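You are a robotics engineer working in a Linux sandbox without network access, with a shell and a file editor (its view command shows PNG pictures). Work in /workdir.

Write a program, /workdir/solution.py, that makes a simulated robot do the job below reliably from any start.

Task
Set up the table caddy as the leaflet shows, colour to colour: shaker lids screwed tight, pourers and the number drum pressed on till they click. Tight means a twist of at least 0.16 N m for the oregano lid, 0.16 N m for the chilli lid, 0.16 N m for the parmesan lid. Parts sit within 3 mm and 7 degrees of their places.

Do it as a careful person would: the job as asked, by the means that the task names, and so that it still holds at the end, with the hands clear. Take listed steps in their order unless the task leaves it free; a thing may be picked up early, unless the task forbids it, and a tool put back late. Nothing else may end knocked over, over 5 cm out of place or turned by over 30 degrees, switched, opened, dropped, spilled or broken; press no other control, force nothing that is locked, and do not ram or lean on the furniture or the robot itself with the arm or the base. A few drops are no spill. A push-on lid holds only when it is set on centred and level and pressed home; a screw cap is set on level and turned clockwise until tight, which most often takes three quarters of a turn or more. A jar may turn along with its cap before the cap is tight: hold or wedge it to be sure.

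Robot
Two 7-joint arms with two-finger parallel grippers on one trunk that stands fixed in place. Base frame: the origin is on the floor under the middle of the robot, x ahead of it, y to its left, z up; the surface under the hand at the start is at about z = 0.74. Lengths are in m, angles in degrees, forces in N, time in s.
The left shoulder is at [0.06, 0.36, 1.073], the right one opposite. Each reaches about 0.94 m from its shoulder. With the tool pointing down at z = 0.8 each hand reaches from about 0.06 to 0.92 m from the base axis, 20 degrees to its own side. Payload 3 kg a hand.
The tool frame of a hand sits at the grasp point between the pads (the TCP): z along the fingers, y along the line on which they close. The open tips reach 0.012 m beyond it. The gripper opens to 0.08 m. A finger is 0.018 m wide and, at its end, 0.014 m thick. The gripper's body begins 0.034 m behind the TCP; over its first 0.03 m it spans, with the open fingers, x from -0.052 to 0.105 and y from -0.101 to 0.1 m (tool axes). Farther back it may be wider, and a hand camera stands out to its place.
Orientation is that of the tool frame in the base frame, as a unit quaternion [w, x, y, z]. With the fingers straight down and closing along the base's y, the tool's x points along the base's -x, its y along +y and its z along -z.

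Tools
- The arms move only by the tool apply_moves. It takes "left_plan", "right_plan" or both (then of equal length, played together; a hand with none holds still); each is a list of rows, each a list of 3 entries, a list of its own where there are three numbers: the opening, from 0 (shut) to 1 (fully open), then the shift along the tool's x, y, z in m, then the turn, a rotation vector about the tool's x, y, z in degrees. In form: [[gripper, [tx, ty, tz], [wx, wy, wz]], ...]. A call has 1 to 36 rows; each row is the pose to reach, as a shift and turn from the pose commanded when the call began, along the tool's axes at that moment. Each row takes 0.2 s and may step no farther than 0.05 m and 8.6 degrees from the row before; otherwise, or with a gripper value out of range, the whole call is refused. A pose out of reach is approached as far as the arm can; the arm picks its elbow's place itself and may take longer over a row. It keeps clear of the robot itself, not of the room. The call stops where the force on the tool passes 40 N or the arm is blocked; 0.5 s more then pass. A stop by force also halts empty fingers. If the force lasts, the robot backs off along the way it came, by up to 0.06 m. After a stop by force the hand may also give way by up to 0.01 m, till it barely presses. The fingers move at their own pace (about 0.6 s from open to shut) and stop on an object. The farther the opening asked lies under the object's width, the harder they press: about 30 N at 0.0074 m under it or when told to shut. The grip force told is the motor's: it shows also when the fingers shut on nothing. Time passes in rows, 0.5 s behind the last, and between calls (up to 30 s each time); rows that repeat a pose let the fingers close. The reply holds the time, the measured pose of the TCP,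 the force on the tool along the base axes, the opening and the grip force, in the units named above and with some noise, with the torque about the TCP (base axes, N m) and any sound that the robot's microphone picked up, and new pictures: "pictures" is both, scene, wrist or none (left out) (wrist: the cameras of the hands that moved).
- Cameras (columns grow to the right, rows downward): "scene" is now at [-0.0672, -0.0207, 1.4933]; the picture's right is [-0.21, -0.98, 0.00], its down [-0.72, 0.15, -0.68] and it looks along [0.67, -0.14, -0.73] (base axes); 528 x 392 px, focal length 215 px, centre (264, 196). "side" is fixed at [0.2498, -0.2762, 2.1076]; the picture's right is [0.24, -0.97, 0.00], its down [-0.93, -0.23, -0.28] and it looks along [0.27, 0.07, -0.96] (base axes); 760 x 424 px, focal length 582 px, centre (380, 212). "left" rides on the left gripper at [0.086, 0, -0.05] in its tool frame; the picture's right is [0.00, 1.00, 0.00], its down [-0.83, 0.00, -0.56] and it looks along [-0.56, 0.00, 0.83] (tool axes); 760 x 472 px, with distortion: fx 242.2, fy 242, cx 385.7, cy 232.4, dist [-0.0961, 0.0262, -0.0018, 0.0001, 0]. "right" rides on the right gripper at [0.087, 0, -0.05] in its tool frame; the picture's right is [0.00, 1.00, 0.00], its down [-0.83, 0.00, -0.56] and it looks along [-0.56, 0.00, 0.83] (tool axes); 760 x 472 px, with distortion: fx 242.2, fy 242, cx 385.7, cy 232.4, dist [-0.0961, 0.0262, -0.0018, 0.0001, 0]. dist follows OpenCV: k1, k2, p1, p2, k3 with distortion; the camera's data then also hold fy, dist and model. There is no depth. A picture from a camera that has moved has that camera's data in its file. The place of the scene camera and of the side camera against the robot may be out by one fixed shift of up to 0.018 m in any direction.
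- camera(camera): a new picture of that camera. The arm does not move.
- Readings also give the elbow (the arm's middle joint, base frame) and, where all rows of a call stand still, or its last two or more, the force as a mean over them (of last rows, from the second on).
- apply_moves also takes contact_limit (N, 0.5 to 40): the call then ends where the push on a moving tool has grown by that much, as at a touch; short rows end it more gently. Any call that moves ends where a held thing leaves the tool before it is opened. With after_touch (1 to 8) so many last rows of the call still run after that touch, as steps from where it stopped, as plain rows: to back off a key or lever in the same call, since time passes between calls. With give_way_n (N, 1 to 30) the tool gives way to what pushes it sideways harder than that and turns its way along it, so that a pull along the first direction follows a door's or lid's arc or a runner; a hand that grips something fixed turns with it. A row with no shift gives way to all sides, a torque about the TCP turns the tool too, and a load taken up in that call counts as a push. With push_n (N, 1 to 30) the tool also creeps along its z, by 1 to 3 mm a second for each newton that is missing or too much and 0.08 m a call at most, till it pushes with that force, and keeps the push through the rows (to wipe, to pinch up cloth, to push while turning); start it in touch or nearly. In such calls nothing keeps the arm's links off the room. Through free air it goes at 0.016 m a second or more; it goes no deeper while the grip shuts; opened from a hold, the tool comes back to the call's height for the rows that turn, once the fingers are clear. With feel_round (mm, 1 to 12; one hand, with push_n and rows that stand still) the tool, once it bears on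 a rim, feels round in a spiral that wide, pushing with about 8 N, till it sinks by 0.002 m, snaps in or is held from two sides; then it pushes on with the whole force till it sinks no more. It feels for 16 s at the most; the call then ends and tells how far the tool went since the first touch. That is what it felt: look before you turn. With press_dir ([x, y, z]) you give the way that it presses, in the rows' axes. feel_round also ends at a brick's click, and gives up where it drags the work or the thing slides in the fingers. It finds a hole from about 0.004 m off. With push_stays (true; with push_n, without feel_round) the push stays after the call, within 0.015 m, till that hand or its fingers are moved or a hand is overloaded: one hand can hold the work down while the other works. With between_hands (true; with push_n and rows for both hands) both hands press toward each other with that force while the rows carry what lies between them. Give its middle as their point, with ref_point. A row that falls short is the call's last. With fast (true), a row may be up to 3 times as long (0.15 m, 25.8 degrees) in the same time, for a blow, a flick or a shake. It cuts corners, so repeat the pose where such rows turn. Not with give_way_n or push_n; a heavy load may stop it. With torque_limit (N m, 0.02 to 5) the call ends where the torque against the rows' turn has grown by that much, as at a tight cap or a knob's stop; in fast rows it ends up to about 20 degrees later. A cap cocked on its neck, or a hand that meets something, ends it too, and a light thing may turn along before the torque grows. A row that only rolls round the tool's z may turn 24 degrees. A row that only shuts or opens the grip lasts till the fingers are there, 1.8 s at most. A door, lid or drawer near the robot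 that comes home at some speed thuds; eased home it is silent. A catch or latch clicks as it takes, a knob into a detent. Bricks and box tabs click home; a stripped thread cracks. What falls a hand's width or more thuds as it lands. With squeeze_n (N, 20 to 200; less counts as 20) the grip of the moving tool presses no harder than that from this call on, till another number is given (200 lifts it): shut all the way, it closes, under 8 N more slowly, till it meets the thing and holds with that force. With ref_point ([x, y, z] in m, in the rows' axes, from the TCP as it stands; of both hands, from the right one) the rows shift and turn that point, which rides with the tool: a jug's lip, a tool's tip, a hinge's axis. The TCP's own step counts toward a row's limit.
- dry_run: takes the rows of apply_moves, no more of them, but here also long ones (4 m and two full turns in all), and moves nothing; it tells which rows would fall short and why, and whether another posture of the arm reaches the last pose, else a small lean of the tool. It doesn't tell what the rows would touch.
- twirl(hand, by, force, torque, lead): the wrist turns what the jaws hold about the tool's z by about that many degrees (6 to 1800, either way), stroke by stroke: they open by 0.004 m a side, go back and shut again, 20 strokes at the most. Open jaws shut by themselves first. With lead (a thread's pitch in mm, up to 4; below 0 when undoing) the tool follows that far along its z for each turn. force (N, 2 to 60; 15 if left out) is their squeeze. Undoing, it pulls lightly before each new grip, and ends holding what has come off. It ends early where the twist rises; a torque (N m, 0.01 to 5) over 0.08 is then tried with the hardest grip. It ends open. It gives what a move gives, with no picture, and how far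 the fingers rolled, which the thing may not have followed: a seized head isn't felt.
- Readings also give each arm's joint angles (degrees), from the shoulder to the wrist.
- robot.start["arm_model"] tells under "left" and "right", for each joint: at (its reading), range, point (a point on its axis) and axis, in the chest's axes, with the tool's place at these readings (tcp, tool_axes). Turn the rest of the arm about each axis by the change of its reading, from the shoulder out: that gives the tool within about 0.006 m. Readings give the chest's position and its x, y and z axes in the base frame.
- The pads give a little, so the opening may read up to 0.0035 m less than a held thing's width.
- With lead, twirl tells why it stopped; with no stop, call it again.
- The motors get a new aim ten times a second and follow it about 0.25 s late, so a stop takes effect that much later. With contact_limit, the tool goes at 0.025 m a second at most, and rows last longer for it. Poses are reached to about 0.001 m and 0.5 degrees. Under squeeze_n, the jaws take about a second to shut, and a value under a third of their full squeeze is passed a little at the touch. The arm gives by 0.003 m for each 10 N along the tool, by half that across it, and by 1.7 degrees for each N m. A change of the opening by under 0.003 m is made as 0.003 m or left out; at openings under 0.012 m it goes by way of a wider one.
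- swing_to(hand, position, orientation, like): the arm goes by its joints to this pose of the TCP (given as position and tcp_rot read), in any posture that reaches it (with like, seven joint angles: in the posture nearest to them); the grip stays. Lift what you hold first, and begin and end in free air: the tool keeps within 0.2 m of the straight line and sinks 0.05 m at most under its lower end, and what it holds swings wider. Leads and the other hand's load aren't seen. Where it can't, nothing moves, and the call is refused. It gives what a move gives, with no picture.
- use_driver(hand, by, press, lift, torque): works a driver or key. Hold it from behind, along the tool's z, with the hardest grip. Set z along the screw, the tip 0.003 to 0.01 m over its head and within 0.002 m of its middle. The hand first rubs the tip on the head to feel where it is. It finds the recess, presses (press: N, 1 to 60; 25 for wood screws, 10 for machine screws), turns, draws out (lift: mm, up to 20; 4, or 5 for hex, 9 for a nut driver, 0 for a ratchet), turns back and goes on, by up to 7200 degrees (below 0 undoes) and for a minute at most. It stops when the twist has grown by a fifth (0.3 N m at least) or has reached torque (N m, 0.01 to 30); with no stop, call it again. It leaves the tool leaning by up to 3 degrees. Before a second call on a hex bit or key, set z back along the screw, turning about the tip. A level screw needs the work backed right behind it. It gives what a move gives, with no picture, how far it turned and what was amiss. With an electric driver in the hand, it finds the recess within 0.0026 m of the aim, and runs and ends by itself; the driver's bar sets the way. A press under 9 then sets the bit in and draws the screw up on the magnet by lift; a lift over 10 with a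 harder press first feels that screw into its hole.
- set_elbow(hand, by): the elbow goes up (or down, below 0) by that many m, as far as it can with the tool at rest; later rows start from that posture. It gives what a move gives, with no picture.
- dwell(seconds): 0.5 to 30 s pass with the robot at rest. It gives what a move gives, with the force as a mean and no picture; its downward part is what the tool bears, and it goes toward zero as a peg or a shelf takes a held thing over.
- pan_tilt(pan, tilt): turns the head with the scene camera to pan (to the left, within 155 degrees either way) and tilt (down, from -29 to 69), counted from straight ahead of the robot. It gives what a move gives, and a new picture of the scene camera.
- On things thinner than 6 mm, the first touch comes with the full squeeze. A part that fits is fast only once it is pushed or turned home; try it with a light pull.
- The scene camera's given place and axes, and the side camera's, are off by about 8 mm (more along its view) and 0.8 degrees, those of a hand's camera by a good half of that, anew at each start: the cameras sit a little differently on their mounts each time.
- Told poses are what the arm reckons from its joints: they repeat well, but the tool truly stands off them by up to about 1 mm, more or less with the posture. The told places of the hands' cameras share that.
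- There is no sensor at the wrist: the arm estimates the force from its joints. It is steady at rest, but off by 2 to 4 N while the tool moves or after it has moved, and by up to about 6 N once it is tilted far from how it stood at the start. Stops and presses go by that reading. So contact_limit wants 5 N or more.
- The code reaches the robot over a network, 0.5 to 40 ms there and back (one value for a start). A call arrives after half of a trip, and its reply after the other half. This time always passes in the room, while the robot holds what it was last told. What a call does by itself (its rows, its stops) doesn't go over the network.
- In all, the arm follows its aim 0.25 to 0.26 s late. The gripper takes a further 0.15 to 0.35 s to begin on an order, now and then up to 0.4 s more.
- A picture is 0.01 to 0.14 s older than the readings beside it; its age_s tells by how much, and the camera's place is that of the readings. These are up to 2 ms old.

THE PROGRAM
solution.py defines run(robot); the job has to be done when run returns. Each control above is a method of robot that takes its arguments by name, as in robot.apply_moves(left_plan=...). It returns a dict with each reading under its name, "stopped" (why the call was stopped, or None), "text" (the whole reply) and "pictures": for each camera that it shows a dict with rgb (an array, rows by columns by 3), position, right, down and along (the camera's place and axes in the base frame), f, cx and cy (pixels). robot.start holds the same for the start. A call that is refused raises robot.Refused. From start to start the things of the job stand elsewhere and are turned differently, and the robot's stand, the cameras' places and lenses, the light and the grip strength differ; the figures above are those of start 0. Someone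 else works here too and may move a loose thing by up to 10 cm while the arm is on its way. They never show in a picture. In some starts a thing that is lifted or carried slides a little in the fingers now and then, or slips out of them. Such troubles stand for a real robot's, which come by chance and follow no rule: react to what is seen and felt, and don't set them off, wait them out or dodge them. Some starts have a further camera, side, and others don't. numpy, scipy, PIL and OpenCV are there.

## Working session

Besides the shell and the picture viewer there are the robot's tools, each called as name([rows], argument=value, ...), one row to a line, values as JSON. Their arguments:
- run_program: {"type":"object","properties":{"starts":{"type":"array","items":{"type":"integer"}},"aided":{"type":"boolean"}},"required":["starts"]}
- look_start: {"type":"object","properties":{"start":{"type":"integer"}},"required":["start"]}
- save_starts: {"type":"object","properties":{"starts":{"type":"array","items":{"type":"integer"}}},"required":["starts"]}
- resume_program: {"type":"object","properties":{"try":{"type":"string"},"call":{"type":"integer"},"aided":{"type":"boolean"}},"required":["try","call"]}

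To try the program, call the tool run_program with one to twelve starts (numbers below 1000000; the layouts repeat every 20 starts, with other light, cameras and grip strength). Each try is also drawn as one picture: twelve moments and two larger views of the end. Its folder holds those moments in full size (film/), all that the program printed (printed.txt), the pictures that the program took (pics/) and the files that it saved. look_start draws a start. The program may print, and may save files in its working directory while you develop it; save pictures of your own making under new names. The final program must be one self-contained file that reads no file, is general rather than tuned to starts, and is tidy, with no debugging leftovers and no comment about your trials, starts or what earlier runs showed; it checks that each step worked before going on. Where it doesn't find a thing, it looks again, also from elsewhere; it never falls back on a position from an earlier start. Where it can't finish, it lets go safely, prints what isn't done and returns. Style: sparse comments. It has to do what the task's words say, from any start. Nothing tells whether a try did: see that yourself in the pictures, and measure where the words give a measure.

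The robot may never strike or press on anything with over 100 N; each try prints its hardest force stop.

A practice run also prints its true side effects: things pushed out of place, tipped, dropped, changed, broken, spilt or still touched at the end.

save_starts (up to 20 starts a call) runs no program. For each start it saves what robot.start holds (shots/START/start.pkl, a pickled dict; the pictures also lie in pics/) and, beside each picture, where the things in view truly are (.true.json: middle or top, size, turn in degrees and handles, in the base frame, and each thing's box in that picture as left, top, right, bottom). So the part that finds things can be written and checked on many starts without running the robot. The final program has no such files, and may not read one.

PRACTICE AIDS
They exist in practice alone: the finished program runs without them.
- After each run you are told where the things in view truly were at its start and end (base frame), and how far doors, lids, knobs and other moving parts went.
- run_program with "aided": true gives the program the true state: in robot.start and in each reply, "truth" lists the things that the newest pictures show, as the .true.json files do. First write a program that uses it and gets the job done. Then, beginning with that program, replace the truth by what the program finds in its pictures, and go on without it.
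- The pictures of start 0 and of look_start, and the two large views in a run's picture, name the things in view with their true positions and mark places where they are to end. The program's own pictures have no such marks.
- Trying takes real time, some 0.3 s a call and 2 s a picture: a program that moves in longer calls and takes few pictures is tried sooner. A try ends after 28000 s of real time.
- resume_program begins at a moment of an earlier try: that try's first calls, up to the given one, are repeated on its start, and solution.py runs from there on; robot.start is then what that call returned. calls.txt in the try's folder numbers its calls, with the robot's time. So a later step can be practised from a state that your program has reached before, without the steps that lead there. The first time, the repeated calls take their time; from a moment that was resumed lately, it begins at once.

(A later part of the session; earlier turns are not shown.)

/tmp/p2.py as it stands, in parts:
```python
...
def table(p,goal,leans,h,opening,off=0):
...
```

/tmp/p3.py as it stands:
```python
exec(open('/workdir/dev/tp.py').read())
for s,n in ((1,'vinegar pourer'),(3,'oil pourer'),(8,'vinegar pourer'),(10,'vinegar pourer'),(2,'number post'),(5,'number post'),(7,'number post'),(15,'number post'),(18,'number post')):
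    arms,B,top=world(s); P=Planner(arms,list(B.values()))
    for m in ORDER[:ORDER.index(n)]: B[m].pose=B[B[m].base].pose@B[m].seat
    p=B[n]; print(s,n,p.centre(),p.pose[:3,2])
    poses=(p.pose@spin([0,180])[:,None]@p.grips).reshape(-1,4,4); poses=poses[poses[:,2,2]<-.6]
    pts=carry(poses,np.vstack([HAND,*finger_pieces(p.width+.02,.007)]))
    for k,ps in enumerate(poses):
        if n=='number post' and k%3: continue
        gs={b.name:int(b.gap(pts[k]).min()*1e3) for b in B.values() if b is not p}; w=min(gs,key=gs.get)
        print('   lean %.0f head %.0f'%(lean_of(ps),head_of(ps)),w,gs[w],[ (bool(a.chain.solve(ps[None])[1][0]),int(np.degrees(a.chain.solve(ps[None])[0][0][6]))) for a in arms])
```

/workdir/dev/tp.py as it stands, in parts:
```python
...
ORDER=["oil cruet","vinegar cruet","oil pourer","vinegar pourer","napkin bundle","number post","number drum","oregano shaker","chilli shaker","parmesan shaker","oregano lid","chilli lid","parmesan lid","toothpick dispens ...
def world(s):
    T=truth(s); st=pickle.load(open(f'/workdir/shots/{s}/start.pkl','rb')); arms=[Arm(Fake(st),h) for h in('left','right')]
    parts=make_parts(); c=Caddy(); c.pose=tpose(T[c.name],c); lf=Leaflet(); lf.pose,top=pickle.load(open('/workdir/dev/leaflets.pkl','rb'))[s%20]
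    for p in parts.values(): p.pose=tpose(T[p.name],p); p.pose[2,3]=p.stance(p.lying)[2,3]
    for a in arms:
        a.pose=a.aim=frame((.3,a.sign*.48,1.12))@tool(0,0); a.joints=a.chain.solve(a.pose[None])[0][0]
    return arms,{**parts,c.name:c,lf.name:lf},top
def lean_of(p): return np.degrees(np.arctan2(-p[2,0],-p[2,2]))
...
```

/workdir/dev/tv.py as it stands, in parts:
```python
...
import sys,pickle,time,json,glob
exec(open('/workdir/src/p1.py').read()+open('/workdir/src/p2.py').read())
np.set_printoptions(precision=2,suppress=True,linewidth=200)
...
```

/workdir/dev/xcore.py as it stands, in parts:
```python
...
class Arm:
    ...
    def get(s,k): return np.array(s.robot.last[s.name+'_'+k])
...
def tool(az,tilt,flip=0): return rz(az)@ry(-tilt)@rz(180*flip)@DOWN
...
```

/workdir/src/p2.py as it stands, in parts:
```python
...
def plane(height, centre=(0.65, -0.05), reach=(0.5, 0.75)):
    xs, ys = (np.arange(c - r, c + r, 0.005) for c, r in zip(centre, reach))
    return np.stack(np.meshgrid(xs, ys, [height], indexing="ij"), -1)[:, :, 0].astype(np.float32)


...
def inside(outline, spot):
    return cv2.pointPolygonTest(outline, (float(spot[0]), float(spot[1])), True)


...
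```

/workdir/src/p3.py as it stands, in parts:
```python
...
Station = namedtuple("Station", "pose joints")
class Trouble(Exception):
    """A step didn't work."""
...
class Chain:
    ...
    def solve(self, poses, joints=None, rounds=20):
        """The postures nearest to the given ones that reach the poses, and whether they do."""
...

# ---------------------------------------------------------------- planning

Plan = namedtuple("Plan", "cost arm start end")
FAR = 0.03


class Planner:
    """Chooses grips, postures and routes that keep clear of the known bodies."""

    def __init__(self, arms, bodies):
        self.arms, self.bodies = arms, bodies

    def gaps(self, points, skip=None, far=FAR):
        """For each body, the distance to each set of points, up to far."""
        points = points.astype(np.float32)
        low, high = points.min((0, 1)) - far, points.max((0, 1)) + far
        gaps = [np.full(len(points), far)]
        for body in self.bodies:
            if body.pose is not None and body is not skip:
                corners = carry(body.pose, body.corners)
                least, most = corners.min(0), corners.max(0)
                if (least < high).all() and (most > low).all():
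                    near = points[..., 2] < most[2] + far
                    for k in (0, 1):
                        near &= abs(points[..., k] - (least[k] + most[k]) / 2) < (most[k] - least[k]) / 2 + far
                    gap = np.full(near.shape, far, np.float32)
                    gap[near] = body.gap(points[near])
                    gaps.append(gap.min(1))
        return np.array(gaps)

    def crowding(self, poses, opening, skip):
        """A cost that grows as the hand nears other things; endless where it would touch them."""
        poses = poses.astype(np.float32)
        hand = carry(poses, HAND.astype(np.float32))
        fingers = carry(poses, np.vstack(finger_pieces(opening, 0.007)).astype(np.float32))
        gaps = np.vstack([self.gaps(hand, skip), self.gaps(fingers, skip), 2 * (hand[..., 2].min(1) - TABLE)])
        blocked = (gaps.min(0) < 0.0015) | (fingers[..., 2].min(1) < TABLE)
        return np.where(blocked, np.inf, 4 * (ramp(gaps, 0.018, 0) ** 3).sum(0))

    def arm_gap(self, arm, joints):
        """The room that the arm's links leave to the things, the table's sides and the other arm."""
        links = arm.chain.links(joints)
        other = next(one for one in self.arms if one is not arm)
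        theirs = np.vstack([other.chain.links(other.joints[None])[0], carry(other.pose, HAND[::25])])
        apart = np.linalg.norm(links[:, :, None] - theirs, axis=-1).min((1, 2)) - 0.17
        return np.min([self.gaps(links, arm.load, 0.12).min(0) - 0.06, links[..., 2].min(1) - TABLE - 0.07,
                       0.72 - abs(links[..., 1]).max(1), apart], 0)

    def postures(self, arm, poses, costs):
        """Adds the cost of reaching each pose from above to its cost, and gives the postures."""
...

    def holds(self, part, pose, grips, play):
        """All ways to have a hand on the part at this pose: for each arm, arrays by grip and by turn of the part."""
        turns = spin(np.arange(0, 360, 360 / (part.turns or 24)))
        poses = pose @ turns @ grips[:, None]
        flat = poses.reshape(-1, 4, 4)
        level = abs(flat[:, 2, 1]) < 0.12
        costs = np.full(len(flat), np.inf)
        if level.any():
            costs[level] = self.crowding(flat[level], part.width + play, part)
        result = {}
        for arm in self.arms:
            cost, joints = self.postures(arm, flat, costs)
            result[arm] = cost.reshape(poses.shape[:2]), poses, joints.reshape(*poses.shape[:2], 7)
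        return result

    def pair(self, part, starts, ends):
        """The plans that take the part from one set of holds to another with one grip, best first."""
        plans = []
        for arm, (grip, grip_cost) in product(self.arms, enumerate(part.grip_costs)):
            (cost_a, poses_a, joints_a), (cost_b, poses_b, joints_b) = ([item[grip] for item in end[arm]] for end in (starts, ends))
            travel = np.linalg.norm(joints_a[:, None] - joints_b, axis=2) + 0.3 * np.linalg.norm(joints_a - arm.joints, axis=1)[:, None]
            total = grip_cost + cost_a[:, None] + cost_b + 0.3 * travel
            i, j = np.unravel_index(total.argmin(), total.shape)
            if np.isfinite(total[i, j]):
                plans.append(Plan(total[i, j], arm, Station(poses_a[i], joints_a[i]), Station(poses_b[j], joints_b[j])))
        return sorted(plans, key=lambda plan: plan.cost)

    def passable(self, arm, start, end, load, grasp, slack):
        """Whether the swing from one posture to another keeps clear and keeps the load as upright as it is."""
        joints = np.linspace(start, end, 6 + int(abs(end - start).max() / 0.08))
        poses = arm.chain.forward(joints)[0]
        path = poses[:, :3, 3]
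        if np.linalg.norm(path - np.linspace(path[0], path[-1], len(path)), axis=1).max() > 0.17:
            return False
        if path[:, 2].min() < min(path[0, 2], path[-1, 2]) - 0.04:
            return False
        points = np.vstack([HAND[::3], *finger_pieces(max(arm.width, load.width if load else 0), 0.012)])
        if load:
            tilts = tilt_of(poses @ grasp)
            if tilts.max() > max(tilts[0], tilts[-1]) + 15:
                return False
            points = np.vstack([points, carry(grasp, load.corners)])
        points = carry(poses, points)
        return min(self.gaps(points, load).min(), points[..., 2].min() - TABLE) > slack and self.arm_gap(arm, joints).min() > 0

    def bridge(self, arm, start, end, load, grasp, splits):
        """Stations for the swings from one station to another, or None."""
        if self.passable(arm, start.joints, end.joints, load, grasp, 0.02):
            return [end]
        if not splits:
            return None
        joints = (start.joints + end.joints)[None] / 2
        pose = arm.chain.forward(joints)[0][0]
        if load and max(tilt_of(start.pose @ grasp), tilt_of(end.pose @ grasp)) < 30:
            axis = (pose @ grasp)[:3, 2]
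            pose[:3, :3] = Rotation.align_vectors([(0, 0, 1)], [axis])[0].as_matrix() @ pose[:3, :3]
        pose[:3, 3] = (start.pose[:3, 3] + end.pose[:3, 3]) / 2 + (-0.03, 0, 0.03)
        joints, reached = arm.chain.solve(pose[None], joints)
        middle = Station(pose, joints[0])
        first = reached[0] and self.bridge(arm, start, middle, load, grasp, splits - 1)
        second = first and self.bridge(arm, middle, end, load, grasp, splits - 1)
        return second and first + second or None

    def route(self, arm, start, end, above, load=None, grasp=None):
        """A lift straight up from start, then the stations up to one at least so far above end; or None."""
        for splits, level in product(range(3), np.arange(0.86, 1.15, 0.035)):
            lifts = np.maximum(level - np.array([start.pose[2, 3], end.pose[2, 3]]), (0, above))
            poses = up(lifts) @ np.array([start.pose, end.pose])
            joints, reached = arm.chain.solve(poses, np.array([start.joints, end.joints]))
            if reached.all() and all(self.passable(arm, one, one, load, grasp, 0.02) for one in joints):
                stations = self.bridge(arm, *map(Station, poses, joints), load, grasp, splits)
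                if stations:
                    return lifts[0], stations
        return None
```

View /workdir/v/a.png

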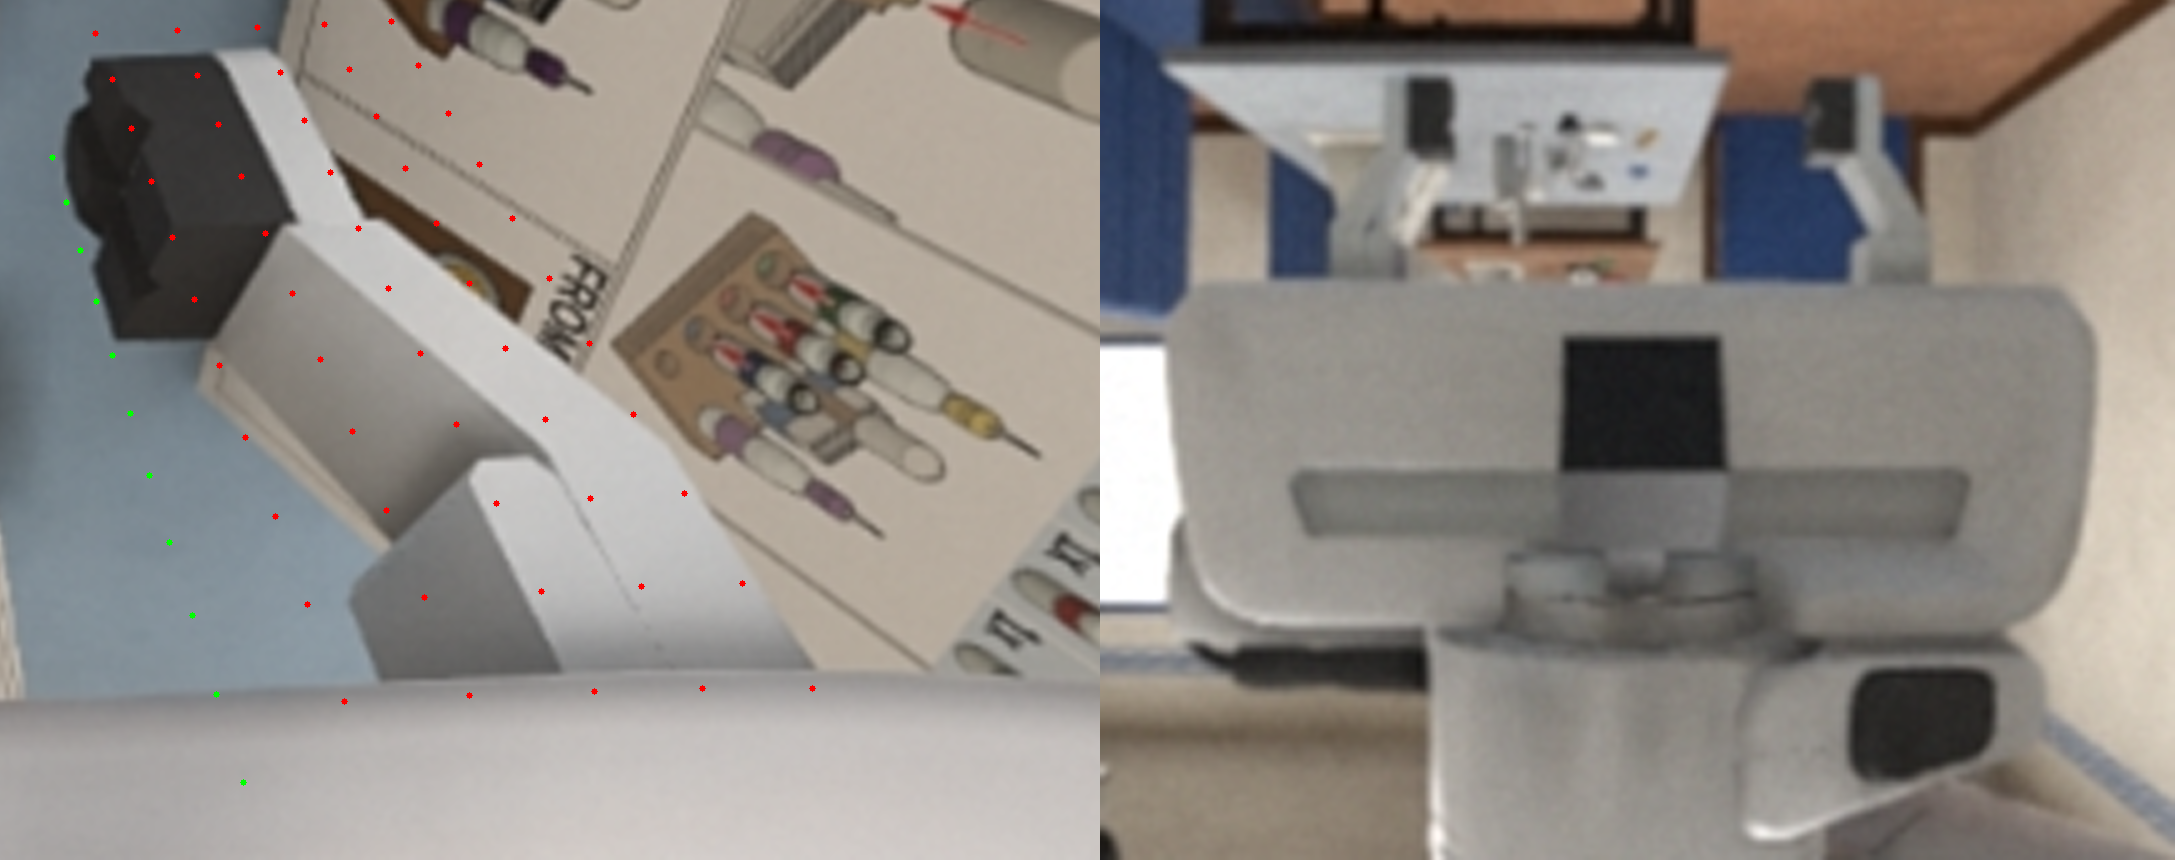

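```bash
cd /workdir; python3 - <<'E'
s=open('src/p1.py').read()
a=s.index('def finger_pieces'); b=s.index('def tip_depth')
s=s[:a]+'''def finger_pieces(opening, spacing):
    """Points on the convex pieces of both fingers."""
    pieces = []
    for low, high in ((-0.008, 0.012), (-0.021, -0.008), (-0.034, -0.021)):
        x, part, z = box_points((-0.009, 0, low), (0.009, 0.016, high), spacing).T
        inner, outer = (np.interp(z, (-0.021, -0.008, 0.012), ys) for ys in ((0.005, 0, 0), (0.026, 0.017, 0.014)))
        y = opening / 2 + inner + (outer - inner) * part / 0.016
        pieces += [np.stack([x, y, z], 1), np.stack([x, -y, z], 1)]
    return pieces


'''+s[b:]
a=s.index('    def allow('); b=s.index('def make_parts')
s=s[:a]+'''    def allow(self, heights, leans, offsets=(0,), best=10):
        """Adds the ways to hold it that keep the palm and the camera off it and the fingertips off the table."""
        for height, lean, offset in product(heights, leans, offsets):
            if abs(lean) < 45:
                height = max(height, tip_depth(lean) + 0.002)
            else:
                offset -= np.sign(lean) * max(0, tip_depth(90 - abs(lean)) + 0.002 - self.width / 2)
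            grip = frame((offset, 0, height)) @ tool(0, lean)
            if min(solid.gap(carry(grip, HAND)).min() for solid in self.solids) > 0.003:
                self.grips = np.concatenate([self.grips, grip[None]])
                self.grip_costs = np.r_[self.grip_costs, abs(lean - best) / 30 + 10 * abs(offset)]
        return self


'''+s[b:]
s=s.replace(".allow([0.062], range(-40, 41, 10)))",".allow((0.062, 0.068), range(-40, 41, 10)))")
s=s.replace(".allow([0.011], (45, 55, 65, 75, 90, -65, -75, -90), best=45))",".allow([0.011], SIDE_LEANS, best=45))")
s=s.replace(".allow((0.08, 0.1, 0.118), (45, 55, 65, 80, -70), best=45))","\n        .allow((0.015, 0.04, 0.065, 0.085, 0.1, 0.118), SIDE_LEANS, best=45))")
s=s.replace('COLOURS = {"oil"','SIDE_LEANS = (45, 55, 65, 75, 90, 110, -65, -75, -90, -110, -130)\nCOLOURS = {"oil"')
open('src/p1.py','w').write(s)

s=open('src/p3.py').read()
a=s.index('# ---------------------------------------------------------------- planning'); b=s.index('    def arm_gap')
s=s[:a]+'''# ---------------------------------------------------------------- planning

Plan = namedtuple("Plan", "cost arm start end")
PICK_PLAY, RELEASE_PLAY, TIP_OPENING = 0.014, 0.005, 0.029
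IN_THE_WAY = 25


def hand_points(opening):
    return np.vstack([HAND, *finger_pieces(opening, 0.007)]).astype(np.float32)


class Planner:
    """Chooses grips, postures and routes that keep clear of the known bodies."""

    def __init__(self, arms, bodies):
        self.arms, self.bodies = arms, bodies

    def gaps(self, points, skip=(), far=0.03):
        """For each body that comes within far of them, its distance to each set of points."""
        points = points.astype(np.float32)
        low, high = points.min((0, 1)) - far, points.max((0, 1)) + far
        gaps = {}
        for body in self.bodies.values():
            if body.pose is not None and body not in skip:
                corners = carry(body.pose, body.corners)
                least, most = corners.min(0), corners.max(0)
                if (least < high).all() and (most > low).all():
                    near = points[..., 2] < most[2] + far
                    for k in (0, 1):
                        near &= abs(points[..., k] - (least[k] + most[k]) / 2) < (most[k] - least[k]) / 2 + far
                    gap = np.full(near.shape, far, np.float32)
                    gap[near] = body.gap(points[near])
                    gaps[body] = gap.min(1)
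        return gaps

    def least_gap(self, points, skip=(), far=0.03):
        return np.min([np.full(len(points), far), *self.gaps(points, skip, far).values()], 0)

    def crowding(self, poses, opening, part):
        """A cost that grows as the hand nears things other than the part; endless where it hits a fixed one."""
        points = carry(poses.astype(np.float32), hand_points(opening))
        hand, fingers = points[:, :len(HAND)], points[:, len(HAND):]
        base = self.bodies[part.base] if part and part.base != "table caddy" else None
        gaps, finger_gaps = self.gaps(hand, [part]), self.gaps(fingers, [part, base])
        headroom = hand[..., 2].min(1) - TABLE
        costs = np.where((headroom < 0.003) | (fingers[..., 2].min(1) < TABLE), np.inf, 4 * ramp(headroom, 0.012, 0) ** 3)
        for body in {**gaps, **finger_gaps}:
            gap = np.minimum(gaps.get(body, 1), 1.5 * finger_gaps.get(body, 1) + 0.002)
            loose = isinstance(body, Part) and not body.placed
            costs += np.where(gap > 0.002 + 0.002 * loose, 5 * ramp(gap, 0.02, 0) ** 3, IN_THE_WAY if loose else np.inf)
        return costs

    def in_the_way(self, pose, opening, part):
        gaps = self.gaps(carry(pose[None], hand_points(opening)), [part])
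        return [body for body, gap in gaps.items() if gap[0] < 0.001 and isinstance(body, Part) and not body.placed]

'''+s[b:]
s=s.replace("self.gaps(links, arm.load, 0.12).min(0) - 0.06","self.least_gap(links, [arm.load], 0.12) - 0.06")
s=s.replace("min(self.gaps(points, load).min(), points","min(self.least_gap(points, [load]).min(), points")
a=s.index('    def holds('); b=s.index('    def pair(')
s=s[:a]+'''    def holds(self, part, pose, play, grips=None):
        """All ways to have a hand on the part at this pose: for each arm, arrays by grip and by turn of the part."""
        turns = spin(np.arange(0, 360, 360 / (part.turns or 36)))
        poses = pose @ turns @ (part.grips if grips is None else grips)[:, None]
        flat = poses.reshape(-1, 4, 4)
        level = (abs(flat[:, 2, 1]) < 0.08) & (flat[:, 2, 2] < 0.1)
        costs = np.full(len(flat), np.inf)
        if level.any():
            costs[level] = self.crowding(flat[level], part.width + play, part)
        result = {}
        for arm in self.arms:
            cost, joints = self.postures(arm, flat, costs)
            result[arm] = cost.reshape(poses.shape[:2]), poses, joints.reshape(*poses.shape[:2], 7)
        return result

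'''+s[b:]
a=s.index('    def passable(')
s=s[:a]+'''    def free_poses(self, part, table, lying, shun=None):
        """Resting poses at roomy spots of the table, the handiest first."""
        spots = plane(TABLE + 0.008, (0.55, 0), (0.22, 0.5))[::4, ::4].reshape(-1, 3)
        spots = spots[[inside(table, spot) > 0.03 + lying * part.height / 2 for spot in spots]]
        room = self.least_gap(spots[:, None], [part], 0.13) - (part.height * 0.6 if lying else part.radius)
        costs = np.linalg.norm(spots - part.centre(), axis=1) + np.hypot(spots[:, 0] - 0.52, spots[:, 1] / 2) - 6 * room
        costs[room < 0.025] = np.inf
        if shun is not None:
            costs[np.linalg.norm(spots[:, :2] - shun[:2], axis=1) < 0.16] = np.inf
        for _ in range(4):
            spot = spots[costs.argmin()]
            if np.isfinite(costs.min()):
                for heading in np.arange(0, 360, 45) if lying or part.turns else [0]:
                    yield frame(spot * (1, 1, 0), (0, 0, heading)) @ part.stance(lying)
            costs[np.linalg.norm(spots - spot, axis=1) < 0.15] = np.inf

    def routable(self, part, plans):
        """The first plan along which the part can be reached and carried."""
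        for plan in plans[:12]:
            if (self.route(plan.arm, Station(plan.arm.pose, plan.arm.joints), plan.start)
                    and self.route(plan.arm, plan.start, plan.end, part, inverse(plan.start.pose) @ part.pose)):
                return plan
        return None

    def transfer(self, part, goal, table):
        """The next move of a part, and whether it ends at the goal or at a spot where it is to be gripped anew."""
        starts, ends = self.holds(part, part.pose, PICK_PLAY), self.holds(part, goal, RELEASE_PLAY)
        direct = self.routable(part, self.pair(part, starts, ends))
        floor = sum(min(holds[arm][0].min() for arm in self.arms) for holds in (starts, ends)) + RELAY_COST
        if np.isfinite(floor) and (not direct or direct.cost > floor + 2):
            relays = []
            for lying in {part.lying, False}:
                for pose in self.free_poses(part, table, lying):
                    middles = self.holds(part, pose, PICK_PLAY)
                    first, second = self.pair(part, starts, middles), self.pair(part, middles, ends)
                    relays += [plan._replace(cost=plan.cost + second[0].cost + RELAY_COST) for plan in first[:2] if second]
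            relay = self.routable(part, sorted(relays, key=lambda plan: plan.cost))
            if relay and (not direct or relay.cost < direct.cost):
                return relay, False
        if not direct:
            raise Trouble("no way to take it to its place")
        return direct, True

    def aside(self, part, table, shun):
        """A move that takes a part away from the spot to be shunned."""
        starts = self.holds(part, part.pose, PICK_PLAY)
        plans = [plan for pose in self.free_poses(part, table, tilt_of(part.pose) > 45, shun)
                 for plan in self.pair(part, starts, self.holds(part, pose, PICK_PLAY))[:2]]
        plan = self.routable(part, sorted(plans, key=lambda plan: plan.cost))
        if not plan or plan.cost > IN_THE_WAY:
            raise Trouble(f"the {part.name} is in the way")
        return plan

    def stroke(self, lid):
        """The best clockwise stroke with both fingertips on top of the lid, as a plan, and its angle."""
        best = [(np.inf, None, 0)]
        headings = np.arange(0, -360, -5)
        for lean in (-40, -30, -20, -10, 0, 10, 20, 30, 38):
            poses = up(lid.height + tip_depth(lean)) @ frame(lid.pose[:3, 3]) @ tool(headings, lean)
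            crowding = self.crowding(up(-0.004) @ poses, TIP_OPENING, lid)
            for arm in self.arms:
                costs, joints = self.postures(arm, poses, crowding)
                jumps = abs(np.roll(joints, -1, 0) - joints).max(1) > 0.35
                for first, count in product(np.flatnonzero(costs < IN_THE_WAY), range(2, 21)):
                    span = (first + np.arange(count + 1)) % len(headings)
                    cost = costs[span].max() + 80 / count + 0.5 * np.linalg.norm(joints[first] - arm.joints)
                    if cost < best[0][0] and not jumps[span[:-1]].any():
                        ends = (Station(poses[k], joints[k]) for k in span[[0, -1]])
                        best[0] = cost, Plan(cost, arm, *ends), 5 * count
        if not best[0][1]:
            raise Trouble("no room to turn it")
        return best[0][1:]

'''+s[a:]
a=s.index('    def route(')
s=s[:a]+'''    def route(self, arm, start, end, load=None, grasp=None, above=0.06):
        """A lift straight up from start, then the stations up to one at least so far above end; or None."""
        for slack, splits, level in product((0.02, 0.007), range(3), np.arange(0.86, 1.15, 0.035)):
            lifts = np.maximum(level - np.array([start.pose[2, 3], end.pose[2, 3]]), (0, above))
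            poses = up(lifts) @ np.array([start.pose, end.pose])
            joints, reached = arm.chain.solve(poses, np.array([start.joints, end.joints]))
            if reached.all() and all(self.passable(arm, one, one, load, grasp, slack) for one in joints):
                stations = self.bridge(arm, *map(Station, poses, joints), load, grasp, slack, splits)
                if stations:
                    return lifts[0], stations
        return None
'''
s=s.replace("def bridge(self, arm, start, end, load, grasp, splits):","def bridge(self, arm, start, end, load, grasp, slack, splits):").replace("end.joints, load, grasp, 0.02):\n            return [end]","end.joints, load, grasp, slack):\n            return [end]").replace("load, grasp, splits - 1)","load, grasp, slack, splits - 1)")
s=s.replace("IN_THE_WAY = 25","IN_THE_WAY, RELAY_COST = 25, 4")
s=s.replace("joints = np.linspace(start, end, 6 + int(abs(end - start).max() / 0.08))","joints = np.linspace(start, end, 1 + int(np.ceil(abs(end - start).max() / 0.06)))")
open('src/p3.py','w').write(s)
E
cat > /tmp/p1.py <<'E'
exec(open('/workdir/dev/tp.py').read())
for s in map(int,sys.argv[1:]):
    arms,B,top=world(s); P=Planner(arms,B); out=f'{s}: '; t0=time.time()
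    for n in ORDER:
        p=B[n]; goal=B[p.base].pose@p.seat; nm=''.join(w[:2] for w in n.split()); out+=nm+' '
        try:
          for k in range(5):
            pl,final=P.transfer(p,goal,top)
            bl=P.in_the_way(pl.start.pose,p.width+PICK_PLAY,p)+P.in_the_way(pl.end.pose,p.width+RELEASE_PLAY,p)
            if bl:
                q=bl[0]; a=P.aside(q,top,p.centre()); q.pose=a.end.pose@inverse(a.start.pose)@q.pose; out+=f'[ASIDE {q.name} {a.cost:.1f}] '; continue
            out+=f'{pl.arm.side[0]}{pl.cost:.1f} {lean_of(pl.end.pose):.0f}°'
            if final: break
            p.pose=pl.end.pose@inverse(pl.start.pose)@p.pose; out+=f' RELAY{tilt_of(p.pose):.0f} '
          p.pose=goal; p.placed=True
          if p.kind=='lid':
            pl,ang=P.stroke(p); out+=f' S{pl.arm.side[0]}{pl.cost:.1f} {lean_of(pl.start.pose):.0f}°/{ang}'
        except Trouble as t: out+=f'FAIL({t})'
        p.pose=goal; p.placed=True; out+='; '
    print(out,'%.0fs'%(time.time()-t0),flush=True)
E
(python3 /tmp/p1.py 0 1 2 3 4 5 6 7 8 9 > /tmp/o1 2>&1 &  python3 /tmp/p1.py 10 11 12 13 14 15 16 17 18 19 > /tmp/o2 2>&1; wait); cat /tmp/o1 /tmp/o2
```

```text
0: oicr r0.6 10°; vicr r0.8 10°; oipo r2.4 55°; vipo r2.3 55°; nabu r6.9 -30°; nupo l4.0 65°; nudr r1.0 10°; orsh l0.5 10°; chsh l2.4 30°; pash r3.4 30°; orli r0.6 10° Sr6.0 -40°/90; chli r3.7 25° Sl8.3 -40°/80; pali l2.4 25° Sl7.5 -40°/80; todi r2.0 10°;  4s
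1: oicr l0.6 10°; vicr l0.7 20°; oipo l4.0 55°; vipo [ASIDE napkin bundle 0.6] r2.5 65°; nabu r7.1 -10°; nupo l3.2 45°; nudr r0.9 10°; orsh l0.5 10°; chsh l2.8 30°; pash r2.3 30°; orli l0.4 10° Sl6.6 30°/80; chli r2.9 25° Sr8.0 -40°/80; pali l2.1 25° Sl7.7 -40°/75; todi r1.4 10°;  5s
2: oicr l0.7 10°; vicr r0.9 20°; oipo l2.5 45°; vipo r2.6 55°; nabu r6.6 -10°; nupo l8.8 20° RELAY90 l1.8 55°; nudr l1.4 10°; orsh r0.8 10°; chsh r2.6 30°; pash l1.9 30°; orli r0.6 10° Sr6.5 -30°/80; chli r1.9 25° Sr9.1 30°/70; pali l2.1 25° Sl8.0 30°/70; todi r2.7 -20°;  7s
3: oicr l0.7 10°; vicr r0.9 20°; oipo r4.9 65°; vipo r2.2 55°; nabu r7.9 -10°; nupo r2.4 45°; nudr l0.9 10°; orsh l2.1 30°; chsh r3.5 30°; pash r1.9 30°; orli r0.8 10° Sr6.6 -30°/85; chli l2.5 25° Sr8.0 30°/70; pali r1.8 25° Sl7.5 -40°/80; todi r1.3 10°;  4s
4: oicr l0.7 10°; vicr r1.0 20°; oipo l4.9 45°; vipo r2.4 65°; nabu r6.8 -10°; nupo l2.2 45°; nudr r1.0 10°; orsh r0.7 10°; chsh r2.5 30°; pash l2.1 30°; orli l0.6 10° Sr6.2 -30°/85; chli r1.9 25° Sr8.7 30°/70; pali r3.1 25° Sl8.3 30°/65; todi r2.1 10°;  4s
5: oicr r0.7 10°; vicr r0.7 10°; oipo r8.6 75°; vipo r4.3 75°; nabu r6.8 -10°; nupo r6.3 -65°; nudr r0.9 10°; orsh l0.5 10°; chsh l2.6 30°; pash r3.4 30°; orli r0.6 10° Sr6.4 -40°/85; chli r3.8 25° Sl8.9 30°/65; pali r2.4 25° Sl7.4 -40°/80; todi r1.9 10°;  6s
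6: oicr l0.6 10°; vicr r0.7 10°; oipo r2.1 55°; vipo r2.3 55°; nabu r6.7 -10°; nupo l5.0 65°; nudr l0.8 10°; orsh r0.5 10°; chsh l3.1 30°; pash r2.9 30°; orli l0.9 18° Sr6.2 -40°/85; chli r4.8 25° Sl8.9 30°/65; pali r2.9 25° Sl8.6 38°/80; todi r1.4 10°;  4s
7: oicr l0.6 10°; vicr r0.7 10°; oipo l2.4 55°; vipo r3.8 75°; nabu r6.8 -10°; nupo l7.0 55°; nudr r1.0 10°; orsh l0.6 10°; chsh l2.9 30°; pash r2.0 30°; orli r0.6 10° Sr6.3 -40°/90; chli l2.3 25° Sr8.3 30°/75; pali r1.8 25° Sl7.4 -40°/80; todi r1.4 10°;  6s
8: oicr l0.6 10°; vicr l0.6 10°; oipo r2.5 65°; vipo [ASIDE napkin bundle 0.7] l6.5 65°; nabu r6.8 -10°; nupo l4.6 65°; nudr l0.9 10°; orsh r0.6 10°; chsh l3.0 30°; pash l3.0 30°; orli l1.5 25° Sr6.2 -40°/90; chli l2.1 25° Sr9.3 -40°/60; pali r3.2 25° Sl8.5 -40°/65; todi r1.4 10°;  6s
9: oicr l0.7 10°; vicr r0.8 10°; oipo l2.5 65°; vipo r2.4 55°; nabu r7.0 -10°; nupo l3.8 75°; nudr r1.0 10°; orsh l0.7 10°; chsh l2.4 30°; pash l2.1 30°; orli l0.6 10° Sl7.7 10°/65; chli r6.4 10° RELAY0 l1.8 25° Sl7.0 38°/75; pali l2.6 25° Sl7.8 38°/70; todi r1.5 10°;  4s
10: oicr l0.6 10°; vicr r0.6 10°; oipo l2.2 55°; vipo [ASIDE napkin bundle 0.5] r2.4 55°; nabu r7.0 -10°; nupo l4.2 45°; nudr l1.1 10°; orsh l0.5 10°; chsh l2.5 30°; pash l3.0 30°; orli l0.6 10° Sl6.4 30°/85; chli l1.8 25° Sr7.9 -40°/85; pali r1.8 25° Sl8.5 30°/65; todi r1.4 10°;  5s
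11: oicr l0.9 20°; vicr r0.8 10°; oipo l8.9 -90°; vipo r4.8 75°; nabu r6.7 -10°; nupo l6.5 65° RELAY0 r1.6 10°; nudr l1.1 10°; orsh l2.6 0°; chsh r9.7 10° RELAY0 l9.9 10° RELAY0 l9.8 10° RELAY0 l9.9 10° RELAY0 l9.8 10° RELAY0 ; pash l4.3 20°; orli r9.4 -20° RELAY0 r0.4 10° Sr8.2 10°/65; chli r4.9 18°FAIL(no room to turn it); pali l3.7 25° Sl33.3 20°/15; todi l2.5 20°;  16s
12: oicr l0.7 10°; vicr r0.6 10°; oipo l3.3 75°; vipo r4.7 55°; nabu l6.6 -10°; nupo l3.5 55°; nudr l0.8 10°; orsh l0.4 10°; chsh l5.4 20°; pash r7.3 -20°; orli r0.6 10° Sr6.2 -40°/90; chli l2.5 25° Sr8.9 30°/70; pali r2.2 25° Sl8.9 -40°/60; todi r1.9 10°;  5s
13: oicr r0.7 10°; vicr l1.2 30°; oipo l2.2 65°; vipo r2.9 45°; nabu l6.7 -10°; nupo l7.3 -25° RELAY90 l2.1 65°; nudr r0.9 10°; orsh l1.6 10°; chsh l2.4 30°; pash l2.8 30°; orli r1.3 10° Sl6.1 38°/90; chli r3.5 25° Sl7.7 30°/75; pali l2.6 25° Sr7.3 -40°/85; todi l1.3 10°;  7s
14: oicr r0.8 10°; vicr r1.0 20°; oipo l2.8 75°; vipo r2.7 55°; nabu r6.8 -10°; nupo l4.5 65°; nudr r1.0 10°; orsh r0.5 10°; chsh l2.5 30°; pash l3.5 30°; orli r1.1 10° Sr6.2 -40°/85; chli r4.5 18° Sl9.2 30°/65; pali r2.4 25° Sl7.5 -40°/80; todi r2.1 10°;  4s
15: oicr r0.7 10°; vicr l0.7 10°; oipo l4.2 75°; vipo r6.4 -90°; nabu r6.7 -10°; nupo l11.2 0° RELAY90 l3.6 65°; nudr l1.6 20°; orsh l0.8 10°; chsh l2.7 30°; pash l3.0 30°; orli r0.5 10° Sr6.7 -30°/80; chli l2.9 25° Sl8.8 -40°/65; pali r2.0 25° Sl7.7 -40°/80; todi r1.6 10°;  6s
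16: oicr l0.7 10°; vicr r0.8 20°; oipo l2.5 45°; vipo [ASIDE toothpick dispenser 1.0] r2.4 55°; nabu r6.7 -10°; nupo l6.0 55° RELAY0 r1.6 10°; nudr l1.0 10°; orsh r0.9 10°; chsh l8.7 10° RELAY0 r4.4 20°; pash l9.8 20°; orli r0.7 10° Sr8.1 10°/65; chli r2.8 25° Sr33.7 -10°/15; pali l6.9 18°FAIL(no room to turn it); todi r6.6 10° RELAY0 l2.0 10°;  8s
17: oicr r0.7 10°; vicr l0.7 10°; oipo l3.4 65°; vipo r2.7 55°; nabu r8.2 -10°; nupo l4.7 65°; nudr l0.9 10°; orsh l0.5 10°; chsh l3.5 30°; pash r2.4 30°; orli r0.6 10° Sr6.1 -40°/90; chli l2.2 25° Sr8.9 30°/70; pali r3.3 25° Sl8.9 -40°/65; todi r1.6 10°;  4s
18: oicr r0.9 10°; vicr r0.8 10°; oipo l5.7 -75°; vipo r2.4 55°; nabu r6.8 -10°; nupo r7.5 -25° RELAY90 r1.9 55°; nudr l1.0 10°; orsh r1.1 10°; chsh r2.6 30°; pash l1.8 30°; orli r1.0 10° Sr5.8 -40°/90; chli r4.7 25° Sr7.5 -40°/80; pali l2.4 25° Sr8.2 38°/80; todi r2.2 10°;  6s
19: oicr l0.6 10°; vicr l0.8 10°; oipo r2.4 65°; vipo r2.6 55°; nabu r7.1 -10°; nupo r4.5 75°; nudr r0.9 10°; orsh l1.2 -10°; chsh r4.2 30°; pash r1.8 30°; orli l0.9 10° Sl6.0 -40°/85; chli r2.5 25° Sr7.2 38°/75; pali r3.6 25° Sr7.1 38°/75; todi r1.5 10°;  4s
```

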